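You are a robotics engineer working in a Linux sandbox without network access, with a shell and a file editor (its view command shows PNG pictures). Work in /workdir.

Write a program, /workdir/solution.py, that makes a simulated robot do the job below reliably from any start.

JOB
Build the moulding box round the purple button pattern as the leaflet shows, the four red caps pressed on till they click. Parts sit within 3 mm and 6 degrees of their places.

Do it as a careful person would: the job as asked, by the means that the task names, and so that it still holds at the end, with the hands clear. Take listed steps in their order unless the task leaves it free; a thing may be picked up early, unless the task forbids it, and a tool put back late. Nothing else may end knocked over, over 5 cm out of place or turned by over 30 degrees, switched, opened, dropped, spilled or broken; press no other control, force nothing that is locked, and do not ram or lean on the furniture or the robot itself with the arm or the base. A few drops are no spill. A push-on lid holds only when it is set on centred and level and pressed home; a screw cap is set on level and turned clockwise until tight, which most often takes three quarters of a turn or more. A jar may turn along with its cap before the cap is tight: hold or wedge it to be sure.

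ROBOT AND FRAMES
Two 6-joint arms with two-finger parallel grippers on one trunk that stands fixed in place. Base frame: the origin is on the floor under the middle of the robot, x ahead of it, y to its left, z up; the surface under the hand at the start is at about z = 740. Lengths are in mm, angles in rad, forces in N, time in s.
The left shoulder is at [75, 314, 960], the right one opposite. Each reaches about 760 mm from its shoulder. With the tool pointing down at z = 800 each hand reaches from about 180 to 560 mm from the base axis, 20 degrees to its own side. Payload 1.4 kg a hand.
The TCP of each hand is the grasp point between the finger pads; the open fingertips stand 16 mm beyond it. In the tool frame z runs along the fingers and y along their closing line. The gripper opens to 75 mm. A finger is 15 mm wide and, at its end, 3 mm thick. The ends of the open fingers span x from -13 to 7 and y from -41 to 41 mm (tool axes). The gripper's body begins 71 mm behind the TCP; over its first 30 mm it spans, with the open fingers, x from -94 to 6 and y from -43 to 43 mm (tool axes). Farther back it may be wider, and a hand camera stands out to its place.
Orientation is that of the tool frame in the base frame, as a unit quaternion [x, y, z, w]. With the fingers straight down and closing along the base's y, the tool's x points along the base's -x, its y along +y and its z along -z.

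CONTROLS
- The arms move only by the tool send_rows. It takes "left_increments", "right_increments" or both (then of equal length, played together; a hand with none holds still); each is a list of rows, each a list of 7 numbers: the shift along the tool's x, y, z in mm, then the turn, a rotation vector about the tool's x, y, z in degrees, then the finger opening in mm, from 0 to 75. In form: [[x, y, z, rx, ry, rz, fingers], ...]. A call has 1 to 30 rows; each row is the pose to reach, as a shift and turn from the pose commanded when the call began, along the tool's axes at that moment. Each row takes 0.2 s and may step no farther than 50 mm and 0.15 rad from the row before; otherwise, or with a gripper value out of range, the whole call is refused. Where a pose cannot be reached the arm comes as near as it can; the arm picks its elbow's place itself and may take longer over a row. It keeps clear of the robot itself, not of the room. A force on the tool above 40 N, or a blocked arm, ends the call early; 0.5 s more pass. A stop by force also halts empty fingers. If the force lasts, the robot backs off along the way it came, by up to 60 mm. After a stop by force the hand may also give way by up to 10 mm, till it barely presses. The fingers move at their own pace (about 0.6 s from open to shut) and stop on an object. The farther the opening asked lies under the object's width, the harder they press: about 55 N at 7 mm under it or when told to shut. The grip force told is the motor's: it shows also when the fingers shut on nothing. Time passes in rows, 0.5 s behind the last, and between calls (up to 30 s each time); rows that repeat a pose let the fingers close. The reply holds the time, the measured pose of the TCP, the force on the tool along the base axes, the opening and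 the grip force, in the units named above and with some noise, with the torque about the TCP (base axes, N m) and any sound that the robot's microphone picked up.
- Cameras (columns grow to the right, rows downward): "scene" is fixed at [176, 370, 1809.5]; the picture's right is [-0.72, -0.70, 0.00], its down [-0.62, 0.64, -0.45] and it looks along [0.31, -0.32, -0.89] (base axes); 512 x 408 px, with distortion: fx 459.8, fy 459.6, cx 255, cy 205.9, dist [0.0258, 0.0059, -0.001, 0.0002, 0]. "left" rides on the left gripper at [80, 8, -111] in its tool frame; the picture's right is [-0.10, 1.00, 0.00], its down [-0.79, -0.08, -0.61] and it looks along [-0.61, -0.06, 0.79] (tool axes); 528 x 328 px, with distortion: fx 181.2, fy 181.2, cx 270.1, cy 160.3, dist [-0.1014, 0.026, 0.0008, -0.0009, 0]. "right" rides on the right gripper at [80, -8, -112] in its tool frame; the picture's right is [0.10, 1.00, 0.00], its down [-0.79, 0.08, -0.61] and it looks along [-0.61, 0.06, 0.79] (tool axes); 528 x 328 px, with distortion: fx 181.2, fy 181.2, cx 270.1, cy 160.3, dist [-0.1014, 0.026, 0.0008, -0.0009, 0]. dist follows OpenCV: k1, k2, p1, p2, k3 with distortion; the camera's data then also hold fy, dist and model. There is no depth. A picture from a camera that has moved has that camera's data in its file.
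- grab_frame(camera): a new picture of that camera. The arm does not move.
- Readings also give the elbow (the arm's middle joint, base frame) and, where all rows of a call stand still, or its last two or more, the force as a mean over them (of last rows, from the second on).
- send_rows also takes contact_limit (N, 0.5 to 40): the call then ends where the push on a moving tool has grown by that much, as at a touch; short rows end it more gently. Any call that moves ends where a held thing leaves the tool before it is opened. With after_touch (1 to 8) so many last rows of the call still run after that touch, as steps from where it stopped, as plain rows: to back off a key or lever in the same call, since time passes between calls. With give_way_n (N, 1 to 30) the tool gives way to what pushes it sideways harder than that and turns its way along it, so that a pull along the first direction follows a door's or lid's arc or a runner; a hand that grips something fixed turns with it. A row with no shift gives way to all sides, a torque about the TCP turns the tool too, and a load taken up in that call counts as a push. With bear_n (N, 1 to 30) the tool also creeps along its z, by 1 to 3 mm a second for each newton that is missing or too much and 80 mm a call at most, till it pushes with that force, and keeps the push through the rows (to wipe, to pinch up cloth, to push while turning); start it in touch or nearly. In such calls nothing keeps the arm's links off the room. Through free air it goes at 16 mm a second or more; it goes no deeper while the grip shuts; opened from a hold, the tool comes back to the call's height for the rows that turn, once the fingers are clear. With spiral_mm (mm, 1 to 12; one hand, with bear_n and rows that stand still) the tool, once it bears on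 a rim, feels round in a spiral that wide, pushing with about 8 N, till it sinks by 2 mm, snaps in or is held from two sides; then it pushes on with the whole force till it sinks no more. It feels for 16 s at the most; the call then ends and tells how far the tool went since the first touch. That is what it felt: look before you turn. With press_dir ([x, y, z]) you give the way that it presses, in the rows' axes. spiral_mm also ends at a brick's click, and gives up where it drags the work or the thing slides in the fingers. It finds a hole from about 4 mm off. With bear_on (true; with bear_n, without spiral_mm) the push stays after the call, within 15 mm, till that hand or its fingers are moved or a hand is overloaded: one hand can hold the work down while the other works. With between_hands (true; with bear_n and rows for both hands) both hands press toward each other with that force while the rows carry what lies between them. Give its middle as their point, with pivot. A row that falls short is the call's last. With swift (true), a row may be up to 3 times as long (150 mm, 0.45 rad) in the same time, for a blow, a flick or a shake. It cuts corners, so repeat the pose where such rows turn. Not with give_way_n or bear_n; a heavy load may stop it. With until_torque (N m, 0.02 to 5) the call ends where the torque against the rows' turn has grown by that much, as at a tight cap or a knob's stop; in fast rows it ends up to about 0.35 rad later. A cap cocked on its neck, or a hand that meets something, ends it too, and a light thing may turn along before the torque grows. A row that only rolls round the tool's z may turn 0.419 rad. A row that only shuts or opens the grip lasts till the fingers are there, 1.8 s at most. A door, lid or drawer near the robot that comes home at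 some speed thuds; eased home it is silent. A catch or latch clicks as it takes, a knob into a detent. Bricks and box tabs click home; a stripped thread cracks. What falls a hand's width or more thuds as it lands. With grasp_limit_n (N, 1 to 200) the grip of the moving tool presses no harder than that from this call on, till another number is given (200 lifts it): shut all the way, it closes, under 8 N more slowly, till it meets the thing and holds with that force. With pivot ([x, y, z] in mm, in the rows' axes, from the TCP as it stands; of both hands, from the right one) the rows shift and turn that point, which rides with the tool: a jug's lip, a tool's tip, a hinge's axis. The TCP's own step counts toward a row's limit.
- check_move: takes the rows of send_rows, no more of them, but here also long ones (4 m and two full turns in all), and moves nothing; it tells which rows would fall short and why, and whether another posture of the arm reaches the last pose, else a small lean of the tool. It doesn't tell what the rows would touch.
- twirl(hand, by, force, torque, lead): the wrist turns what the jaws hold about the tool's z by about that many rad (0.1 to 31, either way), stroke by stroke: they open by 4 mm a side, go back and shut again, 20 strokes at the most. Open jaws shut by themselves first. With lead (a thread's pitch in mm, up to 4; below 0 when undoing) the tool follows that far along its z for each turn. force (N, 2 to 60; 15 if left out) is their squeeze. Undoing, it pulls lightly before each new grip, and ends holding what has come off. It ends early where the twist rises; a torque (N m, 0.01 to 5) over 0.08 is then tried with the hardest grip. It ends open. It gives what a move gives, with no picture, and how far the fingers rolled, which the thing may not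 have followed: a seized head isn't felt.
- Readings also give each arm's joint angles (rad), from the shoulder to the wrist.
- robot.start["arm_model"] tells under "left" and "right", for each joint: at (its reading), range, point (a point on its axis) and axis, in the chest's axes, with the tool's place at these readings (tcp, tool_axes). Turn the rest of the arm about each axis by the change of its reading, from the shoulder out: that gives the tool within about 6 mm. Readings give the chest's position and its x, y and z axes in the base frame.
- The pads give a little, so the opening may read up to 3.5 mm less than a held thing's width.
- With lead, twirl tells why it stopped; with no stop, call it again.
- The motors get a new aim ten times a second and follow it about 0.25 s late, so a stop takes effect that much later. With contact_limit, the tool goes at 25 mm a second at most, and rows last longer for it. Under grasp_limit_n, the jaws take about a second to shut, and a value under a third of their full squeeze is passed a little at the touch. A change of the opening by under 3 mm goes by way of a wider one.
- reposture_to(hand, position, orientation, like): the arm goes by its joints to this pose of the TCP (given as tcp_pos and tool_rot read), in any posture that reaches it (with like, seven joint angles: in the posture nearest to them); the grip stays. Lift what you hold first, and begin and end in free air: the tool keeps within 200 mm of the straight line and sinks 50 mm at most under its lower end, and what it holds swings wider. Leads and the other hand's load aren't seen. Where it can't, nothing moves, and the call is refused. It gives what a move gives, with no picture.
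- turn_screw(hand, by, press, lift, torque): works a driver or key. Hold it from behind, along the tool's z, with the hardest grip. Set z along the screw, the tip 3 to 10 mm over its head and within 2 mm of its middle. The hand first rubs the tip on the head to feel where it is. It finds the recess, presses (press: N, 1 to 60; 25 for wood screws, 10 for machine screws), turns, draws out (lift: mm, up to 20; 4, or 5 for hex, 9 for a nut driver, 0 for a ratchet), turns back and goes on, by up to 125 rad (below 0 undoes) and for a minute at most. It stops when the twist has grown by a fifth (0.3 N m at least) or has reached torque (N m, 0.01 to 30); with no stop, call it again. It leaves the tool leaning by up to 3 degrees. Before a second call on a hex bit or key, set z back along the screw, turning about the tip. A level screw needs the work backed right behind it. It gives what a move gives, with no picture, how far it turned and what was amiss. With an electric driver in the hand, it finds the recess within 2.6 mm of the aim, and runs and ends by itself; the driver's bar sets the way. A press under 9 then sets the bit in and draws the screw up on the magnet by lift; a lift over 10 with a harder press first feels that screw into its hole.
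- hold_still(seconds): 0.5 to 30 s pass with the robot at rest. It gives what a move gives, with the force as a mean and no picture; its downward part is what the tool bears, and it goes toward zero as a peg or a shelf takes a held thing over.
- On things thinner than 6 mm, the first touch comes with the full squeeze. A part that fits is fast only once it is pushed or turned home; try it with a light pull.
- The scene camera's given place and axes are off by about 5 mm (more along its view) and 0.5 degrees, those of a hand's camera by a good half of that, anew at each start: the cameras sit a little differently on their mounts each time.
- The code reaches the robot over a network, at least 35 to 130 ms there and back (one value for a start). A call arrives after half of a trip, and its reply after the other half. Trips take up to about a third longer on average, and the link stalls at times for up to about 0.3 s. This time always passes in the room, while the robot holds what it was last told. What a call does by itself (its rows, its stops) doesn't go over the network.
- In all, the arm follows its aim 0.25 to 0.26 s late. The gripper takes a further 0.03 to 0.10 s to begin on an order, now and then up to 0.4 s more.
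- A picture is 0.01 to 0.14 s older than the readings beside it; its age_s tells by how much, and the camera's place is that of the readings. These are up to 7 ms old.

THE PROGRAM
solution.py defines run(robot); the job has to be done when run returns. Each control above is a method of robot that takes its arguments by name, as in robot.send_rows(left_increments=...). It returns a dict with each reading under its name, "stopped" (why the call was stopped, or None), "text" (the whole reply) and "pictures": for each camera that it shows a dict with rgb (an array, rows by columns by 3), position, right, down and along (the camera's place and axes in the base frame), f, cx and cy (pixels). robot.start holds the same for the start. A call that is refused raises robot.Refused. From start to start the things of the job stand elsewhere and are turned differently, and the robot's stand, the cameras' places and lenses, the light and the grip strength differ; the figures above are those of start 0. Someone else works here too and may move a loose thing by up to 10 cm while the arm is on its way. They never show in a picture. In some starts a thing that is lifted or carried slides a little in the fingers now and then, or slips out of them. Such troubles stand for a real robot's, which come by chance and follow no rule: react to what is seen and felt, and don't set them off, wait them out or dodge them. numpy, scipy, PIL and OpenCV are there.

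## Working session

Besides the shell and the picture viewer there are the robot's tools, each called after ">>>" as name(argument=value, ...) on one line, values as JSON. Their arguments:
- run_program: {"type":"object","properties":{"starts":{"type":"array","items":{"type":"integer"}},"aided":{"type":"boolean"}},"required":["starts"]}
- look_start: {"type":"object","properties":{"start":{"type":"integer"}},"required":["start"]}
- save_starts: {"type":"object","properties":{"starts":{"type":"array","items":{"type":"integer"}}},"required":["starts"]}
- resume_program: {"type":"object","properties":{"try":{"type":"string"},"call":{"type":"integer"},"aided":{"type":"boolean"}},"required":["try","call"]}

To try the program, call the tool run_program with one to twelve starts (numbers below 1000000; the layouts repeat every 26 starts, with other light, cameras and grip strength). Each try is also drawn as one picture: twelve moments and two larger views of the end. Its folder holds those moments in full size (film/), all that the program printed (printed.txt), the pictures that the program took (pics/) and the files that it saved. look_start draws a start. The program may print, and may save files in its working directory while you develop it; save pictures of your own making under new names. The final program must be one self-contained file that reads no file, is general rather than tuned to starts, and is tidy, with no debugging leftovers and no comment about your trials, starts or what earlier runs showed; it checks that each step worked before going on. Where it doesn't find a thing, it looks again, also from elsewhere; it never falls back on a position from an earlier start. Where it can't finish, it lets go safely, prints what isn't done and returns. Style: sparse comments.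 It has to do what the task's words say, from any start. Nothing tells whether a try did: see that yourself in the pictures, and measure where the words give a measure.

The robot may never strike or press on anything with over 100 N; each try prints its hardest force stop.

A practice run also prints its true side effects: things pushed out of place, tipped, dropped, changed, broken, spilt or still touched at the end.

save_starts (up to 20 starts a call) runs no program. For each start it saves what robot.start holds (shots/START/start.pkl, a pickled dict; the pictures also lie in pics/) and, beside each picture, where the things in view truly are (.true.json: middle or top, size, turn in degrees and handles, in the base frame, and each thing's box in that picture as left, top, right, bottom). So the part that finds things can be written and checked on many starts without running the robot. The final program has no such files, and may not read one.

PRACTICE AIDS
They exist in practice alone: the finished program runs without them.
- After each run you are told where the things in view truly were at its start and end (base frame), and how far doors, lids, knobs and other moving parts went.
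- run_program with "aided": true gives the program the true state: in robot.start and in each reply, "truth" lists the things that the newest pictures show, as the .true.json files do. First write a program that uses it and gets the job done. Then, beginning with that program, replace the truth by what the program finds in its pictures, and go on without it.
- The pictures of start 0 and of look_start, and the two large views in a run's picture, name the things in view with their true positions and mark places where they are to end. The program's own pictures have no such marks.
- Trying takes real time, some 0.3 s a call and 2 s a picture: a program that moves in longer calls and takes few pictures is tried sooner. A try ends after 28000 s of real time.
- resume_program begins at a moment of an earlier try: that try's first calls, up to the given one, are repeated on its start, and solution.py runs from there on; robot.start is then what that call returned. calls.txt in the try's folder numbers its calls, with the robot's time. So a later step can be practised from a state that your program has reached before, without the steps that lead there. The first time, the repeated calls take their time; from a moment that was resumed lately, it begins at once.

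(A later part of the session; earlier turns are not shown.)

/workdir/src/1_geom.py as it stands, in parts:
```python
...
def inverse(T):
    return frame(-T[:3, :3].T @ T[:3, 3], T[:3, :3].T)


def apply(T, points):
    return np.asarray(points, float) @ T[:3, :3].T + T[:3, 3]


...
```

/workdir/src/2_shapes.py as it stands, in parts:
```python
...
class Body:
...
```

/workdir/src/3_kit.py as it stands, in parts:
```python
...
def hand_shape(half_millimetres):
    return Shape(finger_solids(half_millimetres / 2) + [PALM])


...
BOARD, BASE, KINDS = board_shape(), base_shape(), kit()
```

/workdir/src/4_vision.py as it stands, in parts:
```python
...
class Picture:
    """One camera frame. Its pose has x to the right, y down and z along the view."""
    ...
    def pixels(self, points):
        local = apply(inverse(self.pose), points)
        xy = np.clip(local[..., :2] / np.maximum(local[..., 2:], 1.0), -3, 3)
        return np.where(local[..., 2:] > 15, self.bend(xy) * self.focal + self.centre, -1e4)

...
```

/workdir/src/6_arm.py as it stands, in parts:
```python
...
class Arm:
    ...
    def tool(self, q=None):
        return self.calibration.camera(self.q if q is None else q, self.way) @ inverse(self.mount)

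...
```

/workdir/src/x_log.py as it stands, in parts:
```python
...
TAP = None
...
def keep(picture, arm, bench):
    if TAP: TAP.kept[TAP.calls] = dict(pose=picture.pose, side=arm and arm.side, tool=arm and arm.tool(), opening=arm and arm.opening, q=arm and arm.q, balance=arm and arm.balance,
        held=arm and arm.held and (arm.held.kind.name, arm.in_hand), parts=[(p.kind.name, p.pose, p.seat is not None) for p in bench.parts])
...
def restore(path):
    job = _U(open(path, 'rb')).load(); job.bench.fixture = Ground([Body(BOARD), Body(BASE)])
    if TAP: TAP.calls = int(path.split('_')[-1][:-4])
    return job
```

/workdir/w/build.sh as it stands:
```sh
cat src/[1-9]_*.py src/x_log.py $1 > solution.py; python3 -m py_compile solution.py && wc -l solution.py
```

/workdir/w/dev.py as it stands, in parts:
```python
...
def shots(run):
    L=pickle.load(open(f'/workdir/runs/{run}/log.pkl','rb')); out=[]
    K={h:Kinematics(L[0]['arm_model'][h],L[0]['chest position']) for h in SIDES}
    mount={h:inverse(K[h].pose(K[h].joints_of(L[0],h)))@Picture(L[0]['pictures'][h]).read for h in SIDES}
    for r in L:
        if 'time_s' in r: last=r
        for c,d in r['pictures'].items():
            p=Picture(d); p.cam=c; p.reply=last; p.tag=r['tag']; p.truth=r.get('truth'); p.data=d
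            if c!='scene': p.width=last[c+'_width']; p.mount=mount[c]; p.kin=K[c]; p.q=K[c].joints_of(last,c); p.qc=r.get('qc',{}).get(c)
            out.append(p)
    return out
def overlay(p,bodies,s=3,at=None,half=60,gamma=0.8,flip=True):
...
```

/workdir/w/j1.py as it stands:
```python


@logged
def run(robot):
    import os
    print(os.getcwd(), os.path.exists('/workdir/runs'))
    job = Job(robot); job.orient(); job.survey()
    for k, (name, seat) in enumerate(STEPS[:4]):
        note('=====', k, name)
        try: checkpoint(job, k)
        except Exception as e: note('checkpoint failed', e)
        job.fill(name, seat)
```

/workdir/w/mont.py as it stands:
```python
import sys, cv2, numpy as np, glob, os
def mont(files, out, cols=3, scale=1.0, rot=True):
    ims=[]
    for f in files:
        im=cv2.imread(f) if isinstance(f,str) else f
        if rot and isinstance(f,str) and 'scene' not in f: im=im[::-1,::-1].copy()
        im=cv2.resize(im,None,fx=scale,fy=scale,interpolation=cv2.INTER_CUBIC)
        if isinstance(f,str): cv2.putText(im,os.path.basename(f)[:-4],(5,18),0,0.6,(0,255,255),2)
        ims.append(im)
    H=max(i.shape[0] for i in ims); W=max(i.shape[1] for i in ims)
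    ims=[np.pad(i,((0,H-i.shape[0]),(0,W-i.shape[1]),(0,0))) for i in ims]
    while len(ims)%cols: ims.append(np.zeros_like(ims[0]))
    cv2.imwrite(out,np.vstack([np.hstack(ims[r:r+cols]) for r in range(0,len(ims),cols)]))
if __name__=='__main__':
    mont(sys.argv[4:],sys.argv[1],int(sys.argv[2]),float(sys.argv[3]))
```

```bash
cd /workdir; grep -v -E "kick|settle| look " runs/013_start2/trace.txt | cut -c1-200; ls runs/013_start2
```

```text
[24 57s] found pattern [-180.98  -92.62    8.01] 0.00
[24 57s] found cone [-159.58 -196.08   10.01] 0.00
[24 57s] found cap [-134.17 -274.03    7.01] 0.00
[24 57s] found cap [ -49.7  -426.53   -1.99] 0.00
[24 57s] found cap [ -28.07 -246.72    7.01] 0.00
[24 57s] found bridge [  59.88 -322.72    9.84] 2.20
[24 57s] found cone [-177.32  128.38   10.01] 0.00
[24 57s] found cap [-184.71 -361.52    7.01] 0.00
[24 57s] found pin [-122.07 -350.3    52.01] 0.00
[24 57s] ===== 0 pattern
[24 57s] FETCH pattern right 8.06 [-180.98  -92.62    8.01] lean 0.00 opening 72 rise 20.30
[27 77s] locate pattern 1.00 143 [-0.8  -0.97 -0.33  0.5   0.11  1.  ]
[27 77s]   again 0.99 144 [ 0.03 -0.08 -0.03  0.08 -0.01 -0.04] [-181.74  -93.67    7.98] 0.08
[31 82s] locate pattern 0.98 278 [-0.12  0.23 -0.63  0.83 -0.04 -0.12]
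[31 82s]   again 0.99 298 [ 0.09 -0.15 -0.16  0.27 -0.09  0.01] [-181.78  -93.58    7.85] 0.29
[34 86s] shut 53.00 54
[35 86s] gauge 0.98 127 [-0.34 -0.05  0.01  0.09  0.   -0.25] sd [0.1  0.11 0.17 0.33 0.29 0.18]
[37 89s] gauge 0.76 123 [-0.08  0.05 -0.16  0.14  0.02 -0.11] sd [0.11 0.13 0.26 0.39 0.33 0.19]
[37 89s] DELIVER False [ -80. -190.    0.] tilt 0.00 lean 0.62
[40 101s] gauge 0.98 133 [-0.16 -0.02 -0.09 -0.33 -0.19  0.02] sd [0.11 0.09 0.26 0.32 0.35 0.16]
[41 101s] gauge 0.98 132 [-0.05  0.01  0.04 -0.1  -0.01 -0.02] sd [0.11 0.09 0.25 0.31 0.34 0.17]
[41 101s] ALIGN [ 0.62  1.67  2.12  0.75  0.15 -0.15]
[45 105s] gauge 0.98 132 [ 0.01 -0.01  0.05 -0.02  0.1  -0.02] sd [0.11 0.09 0.25 0.31 0.34 0.17]
[45 105s] ALIGN [ 0.49 -0.29  0.86  0.28 -0.1  -0.01]
[50 111s] locate pattern 1.00 126 [-0.36 -0.48 -0.78 -1.06  0.06  0.15]
[50 111s]   again 1.00 139 [-0.12  0.13 -0.11 -0.08  0.05  0.1 ] [ -81.63 -189.84    7.9 ] 0.09
[50 111s] FETCH pattern left 1.76 [ -81.63 -189.84    7.9 ] lean 30.02 opening 72 rise 20.42
[54 130s] locate pattern 1.00 153 [ 0.18 -0.41 -0.36 -0.17  0.06 -0.15]
[54 130s]   again 1.00 153 [-0.18  0.22 -0.17 -0.03  0.04  0.05] [ -81.63 -190.02    7.84] 0.05
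[58 135s] locate pattern 0.99 284 [ 0.21 -0.14 -0.23 -0.3   0.14 -0.11]
[58 135s]   again 0.98 308 [-0.11  0.14 -0.22 -0.13  0.08  0.04] [ -81.53 -190.03    7.79] 0.15
[61 139s] shut 53.00 54
[62 139s] gauge 0.97 140 [ 0.18 -0.19 -0.03 -0.07  0.01 -0.07] sd [0.13 0.14 0.12 0.2  0.19 0.18]
[64 142s] gauge 0.97 137 [ 0.02 -0.08 -0.18  0.16  0.17 -0.02] sd [0.11 0.12 0.13 0.2  0.19 0.17]
[64 142s] DELIVER True [ 0.  0. 16.] tilt 0.00 lean 30.45
[67 150s] gauge 0.91 139 [-0.05 -0.21  0.12  0.29 -0.03 -0.09] sd [0.1  0.14 0.12 0.17 0.22 0.18]
[69 152s] gauge 0.85 137 [ 0.02 -0.07 -0.16  0.09 -0.01  0.  ] sd [0.1  0.14 0.12 0.17 0.23 0.18]
[69 152s] ALIGN [ 0.97 -1.01  1.24 -0.87 -0.22  0.1 ]
[71 154s] gauge 0.86 138 [-0.   -0.02 -0.08  0.12  0.02 -0.04] sd [0.1  0.14 0.12 0.16 0.22 0.18]
[71 154s] ALIGN [-1.13 -1.15  0.94 -0.41 -0.14  0.01]
[80 164s] gauge 0.86 110 [-0.03 -0.04  0.09 -0.04  0.02 -0.03] sd [0.1  0.14 0.27 0.54 0.24 0.18]
[80 164s] ALIGN [ 0.79  2.45  1.03 -0.02 -0.34  0.26]
[84 168s] gauge 0.86 138 [-0.    0.   -0.12  0.11  0.01 -0.02] sd [0.1  0.14 0.12 0.16 0.22 0.17]
[84 168s] ALIGN [-0.29  0.24  1.19 -0.26 -0.28  0.11]
[85 170s] PLUNGED read [-1.26 -0.14 -3.17  0.36  0.6  -0.16]
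[86 170s] gauge 0.93 86 [ 0.01  0.03  0.07 -0.33  0.03  0.03] sd [0.11 0.17 0.15 0.24 0.25 0.18]
[86 170s] PLUNGED [-0.77 -0.15 -3.49 -0.01  0.62 -0.09]
[87 172s] LOWERED read [-0.6  -0.51 -1.4  -0.02  0.17 -0.12]
[89 173s] gauge 0.93 82 [ 0.    0.03  0.   -0.05  0.    0.02] sd [0.11 0.18 0.15 0.24 0.25 0.19]
[89 173s] LOWERED [ 0.12 -0.2  -1.33 -0.2   0.11 -0.03]
[93 178s] CHECK pattern 1.00 105 [ 0.2  -1.6   0.42] [ 0.15  0.13 -1.6   0.39 -0.16 -0.06]
[93 178s] ===== 1 cone
[93 178s] FETCH cone left 0.43 [-177.32  128.38   10.01] lean 0.00 opening 34 rise 27.30
[96 198s] locate cone 1.00 76 [ 0.2  -0.15 -0.25  0.46 -1.24 -2.08]
[96 198s]   again 1.00 75 [-0.19 -0.07 -0.03  0.04 -0.11 -0.18] [-177.31  128.16    9.98] 0.12
[99 201s] locate cone 0.99 143 [ 0.29  0.16 -0.29  0.29 -1.19 -0.46]
[99 201s]   again 0.99 163 [-0.2  -0.08 -0.06  0.07 -0.26 -0.65] [-177.22  128.24    9.95] 0.27
[102 204s] shut 15.00 16
[103 204s] gauge 0.98 60 [ 0.28  0.   -0.01  0.42 -0.88 -0.01] sd [0.18 0.12 0.22 0.36 0.63 0.3 ]
[105 207s] gauge 0.98 60 [ 0.    0.04  0.27  0.39 -0.9   0.  ] sd [0.19 0.12 0.34 0.39 0.75 0.3 ]
[105 207s] DELIVER True [ 0. 54. 20.] tilt 0.00 lean 2.10
[107 215s] gauge 0.90 59 [-0.02 -0.02 -0.22 -0.52  0.08 -0.01] sd [0.13 0.19 0.4  0.9  0.32 0.3 ]
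[109 216s] gauge 0.89 61 [-0.05 -0.05 -0.03 -0.59  0.1   0.01] sd [0.13 0.18 0.36 0.7  0.31 0.3 ]
[109 216s] ALIGN [ 2.75 -0.41  3.72  0.53 -0.61 -0.02]
[112 219s] gauge 0.86 58 [ 0.   -0.02  0.09 -0.02 -0.01  0.  ] sd [0.13 0.18 0.36 0.72 0.31 0.3 ]
[112 219s] ALIGN [-0.66  0.25 -1.39  0.5  -0.2   0.44]
[116 223s] gauge 0.92 61 [-0.05 -0.02  0.01 -0.05  0.02  0.  ] sd [0.13 0.18 0.36 0.68 0.31 0.3 ]
[116 223s] ALIGN [-0.39  0.79  0.53  0.76 -0.12  0.77]
[121 227s] gauge 0.88 60 [ 0.01 -0.04  0.02 -0.13  0.03  0.  ] sd [0.13 0.18 0.36 0.7  0.31 0.3 ]
[121 227s] ALIGN [-0.13  0.58  0.53  0.86 -0.18  0.97]
[123 229s] gauge 0.88 59 [-0.01 -0.03  0.03 -0.07  0.01  0.  ] sd [0.13 0.18 0.36 0.72 0.31 0.3 ]
[123 229s] ALIGN [ 0.06  0.23  0.51  0.83 -0.25  0.95]
[124 231s] PLUNGED read [-0.66  0.32 -0.87 -0.74  0.38 -0.89]
[125 231s] gauge 0.89 63 [-0.05  0.02  0.14  0.48 -0.05 -0.  ] sd [0.13 0.18 0.36 0.68 0.31 0.3 ]
[125 231s] PLUNGED [-0.56  0.05 -1.13 -0.28  0.41 -0.9 ]
[128 234s] gauge 0.86 64 [-0.04 -0.01  0.03  0.13  0.    0.  ] sd [0.13 0.18 0.36 0.7  0.31 0.3 ]
[128 234s] ALIGN [ 1.76 -0.41  1.27 -0.04 -0.54  0.18]
[134 240s] gauge 0.83 64 [-0.   -0.02  0.01 -0.14  0.05 -0.  ] sd [0.13 0.18 0.36 0.7  0.31 0.3 ]
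[134 240s] ALIGN [ 0.02  1.34 -0.2   0.75 -0.31  0.85]
[136 241s] gauge 0.89 63 [-0.   -0.03 -0.05 -0.25  0.02 -0.  ] sd [0.13 0.18 0.36 0.7  0.31 0.3 ]
[136 241s] ALIGN [ 0.36  0.54  0.04  0.69 -0.36  0.88]
[140 245s] gauge 0.85 59 [ 0.02 -0.02  0.09  0.01 -0.    0.  ] sd [0.13 0.18 0.37 0.73 0.32 0.3 ]
[140 245s] ALIGN [-0.53  0.62 -0.24  0.63 -0.11  1.23]
[143 247s] gauge 0.84 61 [-0.02 -0.01 -0.    0.03  0.    0.  ] sd [0.13 0.18 0.37 0.72 0.31 0.3 ]
[143 247s] ALIGN [-0.03  0.58 -0.29  0.67 -0.22  1.41]
[145 250s] PLUNGED read [ 0.01  0.34 -1.73 -0.55  0.28 -1.4 ]
[146 250s] gauge 0.89 65 [ 0.01  0.01  0.14  0.42 -0.05 -0.  ] sd [0.12 0.18 0.36 0.68 0.31 0.3 ]
[146 250s] PLUNGED [-0.24 -0.21 -2.39 -0.14  0.34 -1.35]
[149 253s] gauge 0.89 65 [-0.04 -0.04 -0.11 -0.24  0.07 -0.  ] sd [0.12 0.18 0.36 0.68 0.31 0.3 ]
[149 253s] ALIGN [ 1.12 -0.3   2.76  0.17 -0.61 -0.03]
[154 258s] gauge 0.85 61 [ 0.02 -0.01  0.01 -0.08  0.   -0.  ] sd [0.13 0.18 0.36 0.72 0.32 0.3 ]
[154 258s] ALIGN [-0.28  0.15 -0.89  0.36 -0.42  1.45]
[155 260s] PLUNGED read [-0.42  0.25 -1.66 -0.36  0.63 -1.42]
[156 260s] gauge 0.91 65 [-0.02  0.02  0.18  0.39 -0.04 -0.01] sd [0.12 0.18 0.35 0.67 0.31 0.3 ]
[156 260s] PLUNGED [-0.22 -0.2  -3.31  0.02  0.69 -1.4 ]
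[157 262s] LOWERED read [ 0.47  0.75  0.24 -0.02  0.15 -0.32]
[159 263s] gauge 0.88 56 [ 0.02  0.02  0.04  0.41 -0.05 -0.  ] sd [0.13 0.18 0.37 0.75 0.31 0.3 ]
[159 263s] LOWERED [ 0.07 -0.3   0.26  0.17  0.22 -0.38]
[163 267s] CHECK cone 1.00 53 [ 0.36 -1.19  0.49] [ 0.33  0.12 -1.19 -0.42  0.25 -0.01]
[163 267s] ===== 2 cone
[163 267s] FETCH cone right 0.74 [-159.58 -196.08   10.01] lean 12.00 opening 34 rise 26.41
[167 286s] locate cone 1.00 72 [-0.83 -0.27 -0.29 -0.11  0.45 -1.36]
[167 286s]   again 1.00 71 [-0.09 -0.05 -0.02 -0.    0.02 -0.03] [-160.51 -196.4     9.99] 0.02
[169 289s] locate cone 0.99 136 [ 0.15  0.14 -0.56 -0.12 -0.39 -0.4 ]
[169 289s]   again 1.00 153 [-0.14 -0.04 -0.05 -0.02  0.02  0.18] [-160.49 -196.29    9.96] 0.03
[172 292s] shut 14.90 16
[173 292s] gauge 0.92 61 [ 0.17  0.01 -0.03 -0.03 -0.06 -0.  ] sd [0.15 0.13 0.22 0.29 0.66 0.3 ]
[175 295s] gauge 0.97 62 [ 0.06 -0.01  0.13 -0.03  0.18 -0.  ] sd [0.18 0.13 0.55 0.29 0.78 0.3 ]
[175 295s] DELIVER True [  0. -54.  20.] tilt 0.00 lean 11.78
[178 303s] gauge 0.95 58 [ 0.04 -0.01 -0.15 -0.71 -0.1  -0.01] sd [0.14 0.18 0.57 0.86 0.33 0.3 ]
[180 305s] gauge 0.92 59 [0.05 0.01 0.03 0.04 0.03 0.  ] sd [0.14 0.17 0.51 0.65 0.31 0.3 ]
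[180 305s] ALIGN [ 2.86 -0.84 -2.92  0.25 -0.65 -0.11]
[184 309s] gauge 0.92 59 [ 0.01  0.   -0.36  0.06  0.03  0.  ] sd [0.14 0.17 0.51 0.64 0.31 0.3 ]
[184 309s] ALIGN [ 0.13 -0.03  0.7   0.5   0.11  0.37]
[185 311s] PLUNGED read [-0.98 -0.73 -3.07 -0.56  0.22 -0.41]
[186 311s] gauge 0.88 64 [-0.   -0.05 -0.08 -0.05  0.02 -0.  ] sd [0.13 0.17 0.51 0.65 0.31 0.3 ]
[186 311s] PLUNGED [-0.55 -0.17 -1.97 -0.54  0.25 -0.45]
[189 314s] gauge 0.91 58 [ 0.04 -0.01 -0.01  0.19  0.03 -0.  ] sd [0.14 0.17 0.51 0.64 0.31 0.3 ]
[189 314s] ALIGN [ 2.06  0.71  0.6   0.28 -0.71 -0.04]
[193 318s] gauge 0.93 58 [ 0.03 -0.01 -0.05  0.09  0.02  0.  ] sd [0.14 0.17 0.52 0.64 0.31 0.3 ]
[193 318s] ALIGN [ 0.51  0.09  0.57  0.06 -0.24 -0.47]
[195 319s] gauge 0.91 58 [ 0.01 -0.02 -0.03  0.13  0.03  0.  ] sd [0.14 0.17 0.51 0.64 0.31 0.3 ]
[195 319s] ALIGN [ 0.1  -0.1   0.25 -0.07 -0.18 -0.56]
[196 321s] PLUNGED read [-0.35 -0.79 -3.97 -0.    0.42  0.45]
[197 321s] gauge 0.88 58 [ 0.   -0.04 -0.1  -0.31 -0.03  0.  ] sd [0.14 0.17 0.52 0.65 0.31 0.3 ]
[197 321s] PLUNGED [-0.36 -0.15 -3.48 -0.2   0.39  0.49]
[198 323s] LOWERED read [ 0.12  0.04 -1.15  0.15  0.14  0.23]
[200 324s] gauge 0.83 42 [ 0.02  0.01 -0.29  0.38  0.09 -0.  ] sd [0.15 0.18 0.53 0.89 0.34 0.3 ]
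[200 324s] LOWERED [-0.22  0.21 -1.25  0.67  0.35  0.2 ]
[204 328s] CHECK cone 1.00 47 [ 0.06 -1.13  0.32] [-0.05 -0.04 -1.13 -0.24  0.21 -0.11]
[204 328s] ===== 3 notched wall
[204 328s] FETCH notched wall left 2.97 [ 30. 245.  23.] lean 48.00 opening 24.00 rise 38.95
[209 348s] locate notched wall 0.74 233 [-0.17  2.05 -0.29  0.28  0.47 -0.62]
[209 348s]   again 0.72 324 [-0.22 -0.42 -0.1  -0.03  0.76 -0.08] [ 29.61 246.64  22.91] 0.76
[212 353s] locate notched wall 0.62 421 [ 0.09 -0.32 -0.39  0.15 -0.05  0.16]
[212 353s]   again 0.62 564 [-0.09  0.14 -0.09 -0.09  0.76 -0.09] [ 29.61 246.45  22.92] 0.77
[215 356s] shut 4.90 6.00
[216 356s] gauge 0.73 237 [-0.15 -2.03  0.14  0.32  0.17  0.07] sd [0.15 0.24 0.22 0.25 0.13 0.14]
[218 359s] gauge 0.78 251 [ 0.22 -0.07  0.54 -0.68 -0.14  0.07] sd [0.1  0.16 0.33 0.38 0.12 0.1 ]
[218 359s] DELIVER True [52.  0. 20.] tilt 0.00 lean 47.63
[220 365s] gauge 0.71 245 [ 0.07 -0.07 -0.1   0.15 -0.04 -0.02] sd [0.11 0.15 0.33 0.38 0.13 0.12]
[222 367s] gauge 0.72 247 [ 0.03 -0.04 -0.04  0.06 -0.01  0.02] sd [0.12 0.15 0.3  0.34 0.13 0.12]
[222 367s] ALIGN [ 3.48 -0.18 -1.9  -0.37 -0.92 -0.05]
[231 376s] gauge 0.72 234 [ 0.01 -0.12  0.15 -0.14  0.09 -0.  ] sd [0.12 0.18 0.36 0.38 0.13 0.12]
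[231 376s] ALIGN [ 0.53  0.78  0.68  0.09 -0.13  0.01]
[234 379s] gauge 0.71 232 [-0.   -0.04 -0.11  0.08  0.04  0.  ] sd [0.12 0.18 0.35 0.37 0.13 0.12]
[234 379s] ALIGN [-0.71  0.34  2.01 -0.19  0.19 -0.05]
[237 382s] gauge 0.71 244 [ 0.02 -0.05 -0.02  0.03 -0.03  0.02] sd [0.12 0.16 0.31 0.35 0.13 0.12]
[237 382s] ALIGN [-0.67  0.19 -0.67 -0.29  0.2   0.07]
[241 385s] gauge 0.73 232 [ 0.   -0.04 -0.1   0.09  0.    0.01] sd [0.12 0.17 0.29 0.33 0.13 0.12]
[241 385s] ALIGN [-0.26  0.03  0.68 -0.4   0.13  0.  ]
[242 387s] PLUNGED read [-0.59  0.02 -0.85  0.4  -0.01 -0.04]
[243 387s] gauge 0.69 208 [-0.   -0.02  0.01  0.   -0.12  0.  ] sd [0.12 0.2  0.31 0.33 0.15 0.12]
[243 387s] PLUNGED [ 0.28 -0.05 -0.43  0.38 -0.32 -0.02]
[246 391s] gauge 0.73 245 [-0.   -0.   -0.06  0.04  0.01  0.  ] sd [0.12 0.15 0.29 0.32 0.13 0.12]
[246 391s] ALIGN [ 3.31 -1.   -1.33 -0.77 -0.86  0.06]
[255 400s] gauge 0.71 230 [ 0.02 -0.   -0.02  0.02  0.07  0.01] sd [0.12 0.17 0.29 0.33 0.13 0.12]
[255 400s] ALIGN [-0.69  0.57  0.6   0.25 -0.2  -0.04]
[259 404s] gauge 0.74 227 [ 0.01 -0.04  0.09 -0.07  0.02  0.01] sd [0.12 0.17 0.33 0.35 0.13 0.12]
[259 404s] ALIGN [-0.27  0.19  0.87  0.19 -0.21  0.07]
[260 406s] PLUNGED read [ 0.11 -0.27  0.4  -0.23  0.19 -0.07]
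[261 406s] gauge 0.65 208 [ 0.02 -0.02  0.   -0.   -0.11  0.01] sd [0.12 0.2  0.35 0.37 0.16 0.12]
[261 406s] PLUNGED [ 0.57 -0.35  0.09 -0.3  -0.04 -0.08]
[264 409s] gauge 0.69 211 [ 0.01 -0.03 -0.03  0.04 -0.01  0.01] sd [0.12 0.2  0.31 0.33 0.14 0.12]
[264 409s] ALIGN [ 0.93 -0.48  3.35 -0.02 -0.38  0.04]
[270 416s] gauge 0.73 240 [-0.02  0.05 -0.08  0.03  0.07 -0.02] sd [0.12 0.15 0.29 0.32 0.13 0.12]
[270 416s] ALIGN [-0.17  0.45 -1.69  0.18 -0.48  0.07]
[272 418s] gauge 0.70 241 [ 0.   -0.01  0.05 -0.01 -0.01  0.01] sd [0.12 0.16 0.29 0.32 0.13 0.12]
[272 418s] ALIGN [-0.75  0.42 -0.73  0.13 -0.31  0.04]
[277 422s] gauge 0.72 228 [ 0.    0.01 -0.01 -0.    0.06 -0.01] sd [0.12 0.18 0.33 0.35 0.13 0.12]
[277 422s] ALIGN [-0.85  0.16  0.97  0.14 -0.26  0.05]
[281 427s] gauge 0.71 224 [ 0.    0.01 -0.02  0.02 -0.    0.  ] sd [0.12 0.18 0.3  0.33 0.13 0.12]
[281 427s] ALIGN [-0.71  0.23  1.41  0.23 -0.14  0.06]
[284 431s] PLUNGED read [-0.16 -0.3  -4.46 -0.25  0.55 -0.09]
[285 431s] gauge 0.68 176 [ 0.04  0.    0.03  0.01 -0.17  0.04] sd [0.12 0.2  0.3  0.33 0.18 0.12]
[285 431s] PLUNGED [ 0.48 -0.56 -5.18 -0.23  0.27 -0.05]
[286 435s] LOWERED read [ 0.42 -0.17  0.78 -0.26 -0.15 -0.04]
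[288 436s] gauge 0.00 0 [0. 0. 0. 0. 0. 0.] sd [0.2  0.2  1.02 1.04 0.3  0.3 ]
[288 436s] LOWERED [ 0.88 -0.6   0.67 -0.61 -0.16  0.11]
[292 441s] CHECK notched wall 0.66 83 [0.38 1.57 3.1 ] [ 0.38  0.    1.57  1.51  2.06 -1.75]
calls.txt
film
film.png
log.pkl
pics
printed.txt
solution.py
state_0_24.pkl
state_1_93.pkl
state_2_163.pkl
state_3_204.pkl
trace.txt
```

```bash
cd /workdir; cat >> w/dev.py <<'EOF'
class Run:
    def __init__(self,name):
        self.log,self.kept=pickle.load(open(f'/workdir/runs/{name}/log.pkl','rb')); self.name=name
        self.first=0
        for f in glob.glob(f'/workdir/runs/{name}/first_*'): self.first=int(f.split('_')[-1])
    def pic(self,n):
        k=self.kept.get(n); r=self.log[n-self.first][2]; d=list(r['pictures'].values())[0]
        if k is None: return Picture(d)
        p=Picture(d,k['balance'] if k['balance'] is not None else (1,1,1)); p.pose=k['pose']; p.k=k; p.truth=r.get('truth')
        if k['side']:
            p.tool=k.get('true_tool',k['tool']); p.robot=[Body(hand_shape(round(2*k['opening'])),p.tool)]
            p.held=k['held'] and Body(KINDS[k['held'][0]].shape,p.tool@k['held'][1],True)
        else: p.held=None
        p.parts=[Body(KINDS[n].shape,T,True) for n,T,s in k['parts'] if T is not None]
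        p.names=[n for n,T,s in k['parts'] if T is not None]
        return p
    def view(self,n,s=3,half=70,at=None,over=True,hand=False):
        p=self.pic(n)
        if n not in self.kept: return cv2.resize(np.uint8(p.raw)[:,:,::-1],None,fx=s,fy=s)
        B=[Body(BOARD,marked=True),Body(BASE,marked=True)]+p.parts+[Body(b.shape,b.pose,hand) for b in p.robot]+([p.held] if p.held else [])
        if at is None and half: at=apply(p.tool,[0,0,22])
        if over: im=overlay(p,B,s,at,half)
        else:
            im=cv2.resize((255*(np.clip(p.raw,0,255)/255)**0.8).astype(np.uint8)[:,:,::-1],None,fx=s,fy=s,interpolation=cv2.INTER_CUBIC)
            if at is not None: im=cv2.getRectSubPix(im,(2*half*s,2*half*s),tuple(float(round(v)) for v in p.pixels(np.array(at,float))*s))
            im=im[::-1,::-1].copy() if p.size[0]>520 else im
        cv2.putText(im,str(n),(4,16),0,0.6,(0,255,255),2); return im
EOF
cat > w/v.py <<'EOF'
"""v.py run scale half cols mode(o/p/b) calls..."""
exec(open('/workdir/w/dev.py').read())
r=Run(sys.argv[1]); s,half,cols=map(int,sys.argv[2:5]); mode=sys.argv[5]
ims=[r.view(int(n),s,half,None,o,'h' in mode) for n in sys.argv[6:] for o in ([False] if 'p' in mode else [True] if 'o' in mode else [False,True])]
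mont(ims,'/workdir/w/a.png',cols)
EOF
python3 - <<'EOF'
s=open('/workdir/src/x_log.py').read()
s=s.replace("tool=arm and arm.tool(),","tool=arm and picture.pose @ inverse(arm.mount),")
s=s.replace("if TAP: TAP.calls = int(path.split('_')[-1][:-4])","if TAP: TAP.calls = int(path.split('_')[-1][:-4]); open(f'first_{TAP.calls}', 'w')")
open('/workdir/src/x_log.py','w').write(s)
EOF
python3 w/v.py 013_start2 4 100 2 b 209 218
```

```text
(no output)
```

View /workdir/w/a.png

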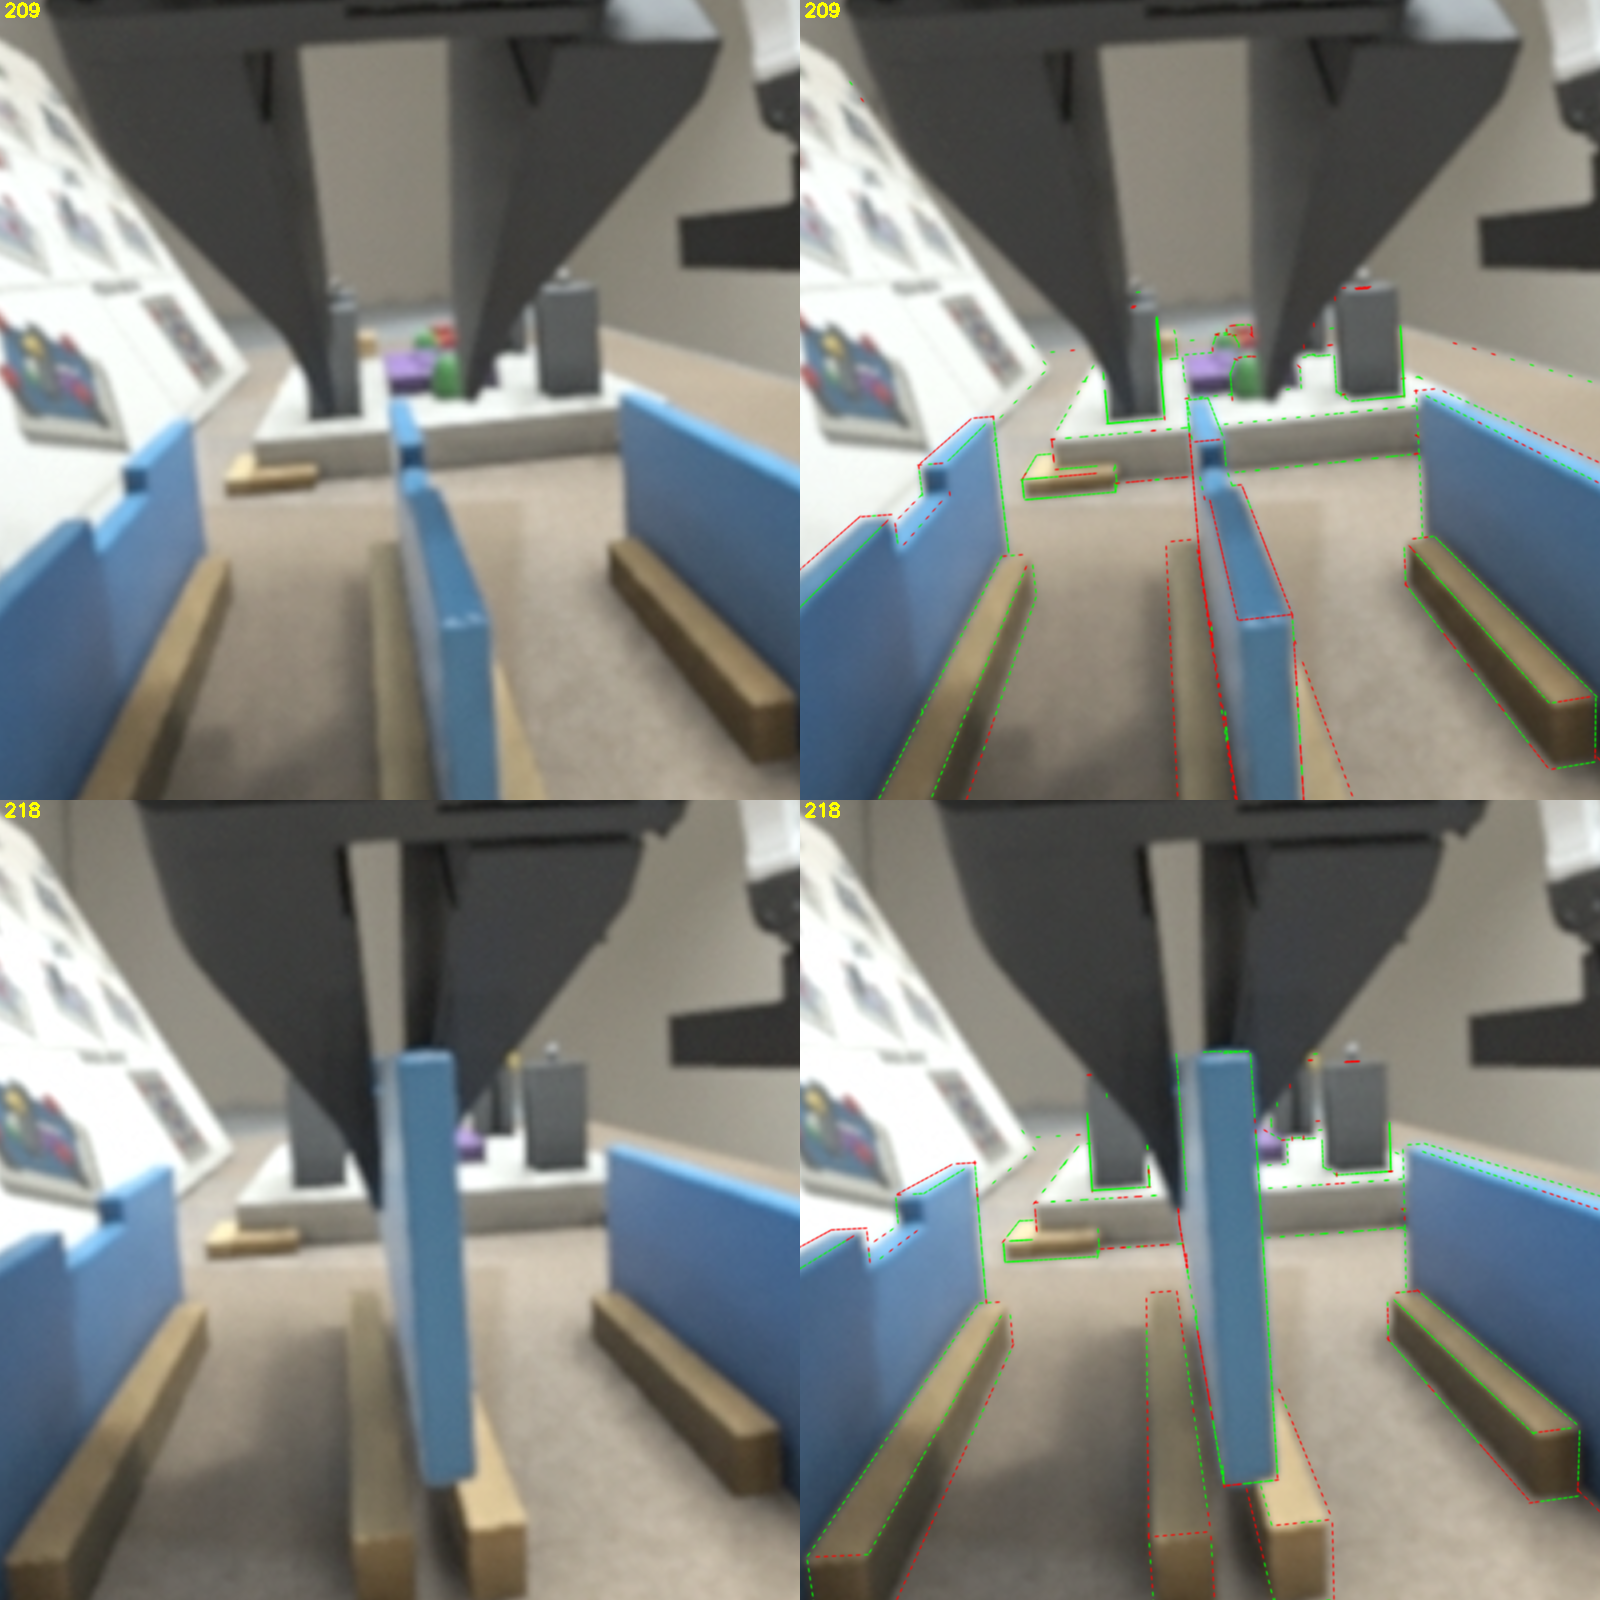

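```bash
cd /workdir; cat w/ba.py; grep -E "=====|FETCH|DELIVER|PLUNGED \[|LOWERED \[|CHECK|TEXT" runs/013_start11/trace.txt | cut -c1-200; sed -i 's/STEPS\[:4\]/STEPS/; s/^    print(os.getcwd.*$//' w/j1.py; sh w/build.sh w/j1.py
```

```text
def displacement(points, solid, S0, S1):
    out=np.zeros_like(points)
    for k in np.unique(solid):
        a,b=S0.solids[k],S1.solids[k]
        if a.corners.shape==b.corners.shape and np.abs(np.sort(a.corners,0)-np.sort(b.corners,0)).max()<1e-9: continue
        m=solid==k; P=points[m]; e=b.ends; d=e[:,1]-e[:,0]
        t=np.clip(((P[:,None]-e[:,0])*d).sum(-1)/(d*d).sum(1),0,1)
        C=e[:,0]+t[...,None]*d-P[:,None]
        out[m]=C[np.arange(len(P)),(C**2).sum(-1).argmin(1)]
    return out
[24 56s] ===== 0 pattern
[24 56s] FETCH pattern right 6.76 [-149.72   -0.76    8.01] lean 0.00 opening 72 rise 20.30
[35 93s] DELIVER True [-0.   -0.   17.88] tilt 4.00 lean 4.08
[52 120s] PLUNGED [-0.85 -0.15 -2.91 -0.6   0.17 -0.15]
[55 122s] LOWERED [-0.81  0.15  0.88 -0.24  0.37 -0.09]
[59 126s] CHECK pattern 1.00 105 [0.55 0.23 2.83] [-0.54  0.11  0.23  2.73  0.65 -0.38]
[59 126s] ===== 1 cone
[59 126s] FETCH cone right 0.98 [  -8.71 -195.32   10.01] lean 18.00 opening 34 rise 26.75
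[71 153s] DELIVER True [-0. 54. 20.] tilt 0.00 lean 15.64
[114 202s] PLUNGED [-3.32 -2.04 -0.35 -1.13 -0.27  1.04]
[132 220s] PLUNGED [-1.84 -1.74 -0.46 -0.19 -0.02  0.36]
[164 252s] PLUNGED [-1.54 -0.86 -0.71  0.12 -0.25 -0.12]
[173 260s] PLUNGED [-0.94  0.03 -0.86  0.16 -0.07  0.22]
[193 278s] PLUNGED [-1.37 -0.64 -0.65 -0.43  0.2   0.04]
[213 295s] PLUNGED [ 0.01  0.44 -1.82 -0.29 -0.14  0.18]
[217 299s] LOWERED [-0.14  0.77  0.05  0.2  -0.42  0.17]
[221 304s] CHECK cone 0.90 48 [ 0.34 -1.36  1.51] [-0.32  0.1  -1.36  1.4   0.56 -0.05]
[221 304s] ===== 2 cone
[221 304s] FETCH cone left 1.79 [-211.95 -126.63    1.01] lean 24.00 opening 23 rise 27.07
[227 328s] FETCH cone right 1.12 [-211.97 -127.21    1.01] lean 0.00 opening 34 rise 25.30
[274 390s] DELIVER True [  0. -54.  20.] tilt 0.00 lean 0.19
[313 433s] PLUNGED [-0.33  0.06 -7.72  0.38  0.41  0.56]
[316 436s] LOWERED [-0.21  0.13 -0.75  0.29  0.34  0.58]
[320 440s] CHECK cone 1.00 50 [ 0.08 -1.52  0.56] [-0.07 -0.05 -1.52  0.43  0.37  0.02]
[320 440s] ===== 3 notched wall
[320 440s] FETCH notched wall left 1.08 [ 30. 245.  23.] lean 30.00 opening 24.00 rise 38.81
[324 461s] FETCH notched wall left 1.04 [ 90. 245.  23.] lean 30.00 opening 24.00 rise 38.81
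[326 469s] FETCH notched wall left 5.53 [ 14.37 226.61  12.88] lean 3.29 opening 64.50 rise 22.14
[350 522s] FETCH notched wall left 1.04 [ 89.29 246.86  23.01] lean 30.00 opening 24.00 rise 38.81
[361 546s] DELIVER True [52.  0. 20.] tilt 0.00 lean 30.11
[392 578s] PLUNGED [-0.62 -0.82 -8.21  0.52  0.83 -0.19]
[395 583s] LOWERED [-0.31 -0.89  0.02  0.04 -0.09 -0.17]
[399 587s] CHECK notched wall 0.94 131 [ 1.26 -0.68  1.56] [-0.4  -1.19 -0.68  1.41  0.63 -0.25]
1914 solution.py
```

>>> run_program(starts=[2,11,10,20], aided=true)

```text
start 2: the program ran to its end; ended at 2208 s after 1612 calls; force stops 0; side effects: none; picture: runs/014_start2/film.png
truly, at the start (base frame, mm): purple button pattern middle [334.0, -63.0, 758.0], turned 109.0 degrees; green locating cone middle [338.0, 158.0, 759.0], turned -73.0 degrees; notched mould wall middle [545.0, 275.0, 773.0], turned -90.0 degrees; short mould wall middle [425.0, 275.0, 773.0], turned -90.0 degrees; green locating cone middle [355.0, -166.0, 759.0], turned -38.0 degrees; notched mould wall middle [605.0, 275.0, 773.0], turned -90.0 degrees; short mould wall middle [485.0, 275.0, 773.0], turned -90.0 degrees; grey sprue bridge middle [574.0, -288.0, 757.0], turned 178.0 degrees; yellow sprue pin middle [392.0, -320.0, 784.0], turned 158.0 degrees; red post cap middle [486.0, -216.0, 756.0], turned -106.0 degrees; red post cap middle [330.0, -331.0, 756.0], turned 177.0 degrees; red post cap middle [380.0, -243.0, 756.0], turned -60.0 degrees; red post cap middle [465.0, -395.0, 747.0], turned 9.0 degrees; slotted mould base middle [515.0, 30.0, 786.0], turned -90.0 degrees; mould work board middle [580.0, 30.0, 757.0], turned -90.0 degrees
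truly, at the end (base frame, mm): purple button pattern middle [515.0, 30.0, 773.0], turned -90.0 degrees; green locating cone middle [515.0, 84.0, 779.0], turned 5.0 degrees; notched mould wall middle [567.0, 30.0, 793.0], turned -90.0 degrees; short mould wall middle [515.0, -38.0, 793.0], turned 0.0 degrees; green locating cone middle [514.0, -24.0, 779.0], turned -120.0 degrees; notched mould wall middle [463.0, 31.0, 793.0], turned 90.0 degrees; short mould wall middle [515.0, 98.0, 793.0], turned 180.0 degrees; grey sprue bridge middle [516.0, 31.0, 815.0], turned -90.0 degrees; yellow sprue pin middle [517.0, 31.0, 816.0], turned 168.0 degrees; red post cap middle [463.0, 98.0, 824.0], turned -101.0 degrees; red post cap middle [463.0, -38.0, 824.0], turned -152.0 degrees; red post cap middle [567.0, 98.0, 824.0], turned -56.0 degrees; red post cap middle [567.0, -38.0, 824.0], turned 39.0 degrees; slotted mould base middle [515.0, 30.0, 786.0], turned -90.0 degrees; mould work board middle [580.0, 30.0, 757.0], turned -90.0 degrees; mould leaflet middle [744.0, 30.0, 882.0], turned -90.0 degrees
cpu 288 calls 1612

start 11: the program ran to its end; ended at 339 s after 252 calls; force stops 0; side effects: none; picture: runs/014_start11/film.png
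truly, at the start (base frame, mm): purple button pattern middle [315.0, -20.0, 758.0], turned -90.0 degrees; green locating cone middle [253.0, -147.0, 750.0], turned -173.0 degrees; notched mould wall middle [495.0, 225.0, 773.0], turned -90.0 degrees; short mould wall middle [375.0, 225.0, 773.0], turned -90.0 degrees; green locating cone middle [456.0, -215.0, 759.0], turned -134.0 degrees; notched mould wall middle [555.0, 225.0, 773.0], turned -90.0 degrees; short mould wall middle [435.0, 225.0, 773.0], turned -90.0 degrees; grey sprue bridge middle [498.0, -339.0, 757.0], turned 6.0 degrees; yellow sprue pin middle [344.0, -384.0, 784.0], turned -14.0 degrees; red post cap middle [563.0, -188.0, 756.0], turned -64.0 degrees; red post cap middle [390.0, -369.0, 756.0], turned -171.0 degrees; red post cap middle [298.0, -158.0, 756.0], turned -75.0 degrees; red post cap middle [569.0, -329.0, 756.0], turned 80.0 degrees; slotted mould base middle [465.0, -20.0, 786.0], turned -90.0 degrees; mould work board middle [530.0, -20.0, 757.0], turned -90.0 degrees; mould leaflet middle [694.0, -20.0, 882.0], turned -90.0 degrees
truly, at the end (base frame, mm): purple button pattern middle [465.0, -20.0, 773.0], turned 90.0 degrees; green locating cone middle [253.0, -147.0, 750.0], turned -173.0 degrees; notched mould wall middle [495.0, 225.0, 773.0], turned -90.0 degrees; short mould wall middle [375.0, 225.0, 773.0], turned -90.0 degrees; green locating cone middle [453.0, 28.0, 777.0], turned -67.0 degrees; notched mould wall middle [555.0, 225.0, 773.0], turned -90.0 degrees; short mould wall middle [435.0, 225.0, 773.0], turned -90.0 degrees; grey sprue bridge middle [498.0, -339.0, 757.0], turned 6.0 degrees; yellow sprue pin middle [344.0, -384.0, 784.0], turned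 -14.0 degrees; red post cap middle [563.0, -188.0, 756.0], turned -64.0 degrees; red post cap middle [390.0, -369.0, 756.0], turned -171.0 degrees; red post cap middle [298.0, -158.0, 756.0], turned -75.0 degrees; red post cap middle [569.0, -329.0, 756.0], turned 80.0 degrees; slotted mould base middle [465.0, -20.0, 786.0], turned -90.0 degrees; mould work board middle [530.0, -20.0, 757.0], turned -90.0 degrees; mould leaflet middle [694.0, -20.0, 882.0], turned -90.0 degrees
Traceback (most recent call last):
  File "solution.py", line 1883, in run
    try: f(TAP)
         ~^^^^^
  File "solution.py", line 1914, in run
    job.fill(name, seat)
    ~~~~~~~~^^^^^^^^^^^^
  File "solution.py", line 1841, in fill
    raise Trouble(f"the {name} can't be brought to its place")
<run_path>.Trouble: the cone can't be brought to its place

cpu 76 calls 252

start 10: the program ran to its end; ended at 436 s after 328 calls; force stops 0; side effects: none; picture: runs/014_start10/film.png
truly, at the start (base frame, mm): purple button pattern middle [336.0, 285.0, 758.0], turned -177.0 degrees; green locating cone middle [399.0, 84.0, 759.0], turned -99.0 degrees; notched mould wall middle [545.0, 375.0, 773.0], turned -90.0 degrees; short mould wall middle [425.0, 375.0, 773.0], turned -90.0 degrees; green locating cone middle [324.0, 207.0, 759.0], turned -88.0 degrees; notched mould wall middle [605.0, 375.0, 773.0], turned -90.0 degrees; short mould wall middle [485.0, 375.0, 773.0], turned -90.0 degrees; grey sprue bridge middle [629.0, -212.0, 759.0], turned 106.0 degrees; yellow sprue pin middle [362.0, -45.0, 784.0], turned -145.0 degrees; red post cap middle [306.0, 162.0, 752.0], turned -151.0 degrees; red post cap middle [308.0, 69.0, 753.0], turned -85.0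 degrees; red post cap middle [498.0, -6.0, 756.0], turned -13.0 degrees; red post cap middle [466.0, -104.0, 756.0], turned -156.0 degrees; slotted mould base middle [515.0, 130.0, 786.0], turned -90.0 degrees
truly, at the end (base frame, mm): purple button pattern middle [514.0, 131.0, 773.0], turned 90.0 degrees; green locating cone middle [502.0, 77.0, 777.0], turned -88.0 degrees; notched mould wall middle [545.0, 375.0, 773.0], turned -90.0 degrees; short mould wall middle [425.0, 375.0, 773.0], turned -90.0 degrees; green locating cone middle [515.0, 184.0, 779.0], turned -16.0 degrees; notched mould wall middle [605.0, 375.0, 773.0], turned -90.0 degrees; short mould wall middle [485.0, 375.0, 773.0], turned -90.0 degrees; grey sprue bridge middle [629.0, -212.0, 759.0], turned 106.0 degrees; yellow sprue pin middle [362.0, -45.0, 784.0], turned -145.0 degrees; red post cap middle [306.0, 162.0, 752.0], turned -152.0 degrees; red post cap middle [308.0, 69.0, 753.0], turned -85.0 degrees; red post cap middle [498.0, -6.0, 756.0], turned -13.0 degrees; red post cap middle [466.0, -104.0, 756.0], turned -156.0 degrees; slotted mould base middle [515.0, 130.0, 786.0], turned -90.0 degrees; mould work board middle [580.0, 130.0, 757.0], turned -90.0 degrees; mould leaflet middle [744.0, 130.0, 882.0], turned -90.0 degrees
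Traceback (most recent call last):
  File "solution.py", line 1883, in run
    try: f(TAP)
         ~^^^^^
  File "solution.py", line 1914, in run
    job.fill(name, seat)
    ~~~~~~~~^^^^^^^^^^^^
  File "solution.py", line 1841, in fill
    raise Trouble(f"the {name} can't be brought to its place")
<run_path>.Trouble: the cone can't be brought to its place

cpu 81 calls 328

start 20: the program ran to its end; ended at 2226 s after 1753 calls; force stops 0; side effects: none; picture: runs/014_start20/film.png
truly, at the start (base frame, mm): purple button pattern middle [346.0, 66.0, 758.0], turned -63.0 degrees; green locating cone middle [361.0, 295.0, 759.0], turned 103.0 degrees; notched mould wall middle [545.0, 225.0, 773.0], turned -90.0 degrees; short mould wall middle [425.0, 225.0, 773.0], turned -90.0 degrees; green locating cone middle [618.0, -252.0, 759.0], turned 124.0 degrees; notched mould wall middle [605.0, 225.0, 773.0], turned -90.0 degrees; short mould wall middle [485.0, 225.0, 773.0], turned -90.0 degrees; grey sprue bridge middle [633.0, -331.0, 759.0], turned 117.0 degrees; yellow sprue pin middle [466.0, -387.0, 784.0], turned 1.0 degrees; red post cap middle [591.0, -184.0, 756.0], turned 129.0 degrees; red post cap middle [305.0, -158.0, 752.0], turned -56.0 degrees; red post cap middle [306.0, -240.0, 752.0], turned 59.0 degrees; red post cap middle [434.0, -153.0, 756.0], turned 10.0 degrees
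truly, at the end (base frame, mm): purple button pattern middle [515.0, -20.0, 773.0], turned 90.0 degrees; green locating cone middle [514.0, 34.0, 779.0], turned 158.0 degrees; notched mould wall middle [567.0, -20.0, 793.0], turned -90.0 degrees; short mould wall middle [515.0, -87.0, 793.0], turned 0.0 degrees; green locating cone middle [515.0, -73.0, 779.0], turned 170.0 degrees; notched mould wall middle [463.0, -20.0, 793.0], turned -89.0 degrees; short mould wall middle [515.0, 48.0, 793.0], turned -180.0 degrees; grey sprue bridge middle [633.0, -331.0, 759.0], turned 117.0 degrees; yellow sprue pin middle [466.0, -387.0, 784.0], turned 1.0 degrees; red post cap middle [569.0, -87.0, 839.0], turned 150.0 degrees; red post cap middle [567.0, 49.0, 824.0], turned 73.0 degrees; red post cap middle [463.0, 48.0, 824.0], turned -52.0 degrees; red post cap middle [568.0, -87.0, 825.0], turned -44.0 degrees
Traceback (most recent call last):
  File "solution.py", line 1883, in run
    try: f(TAP)
         ~^^^^^
  File "solution.py", line 1914, in run
    job.fill(name, seat)
    ~~~~~~~~^^^^^^^^^^^^
  File "solution.py", line 1839, in fill
    route = next_route(self.arms, self.bench, self.loose(name), seat)
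                                              ~~~~~~~~~~^^^^^^
  File "solution.py", line 1833, in loose
    raise Trouble(f"no loose {name} was found")
<run_path>.Trouble: no loose cap was found

cpu 246 calls 1753
```

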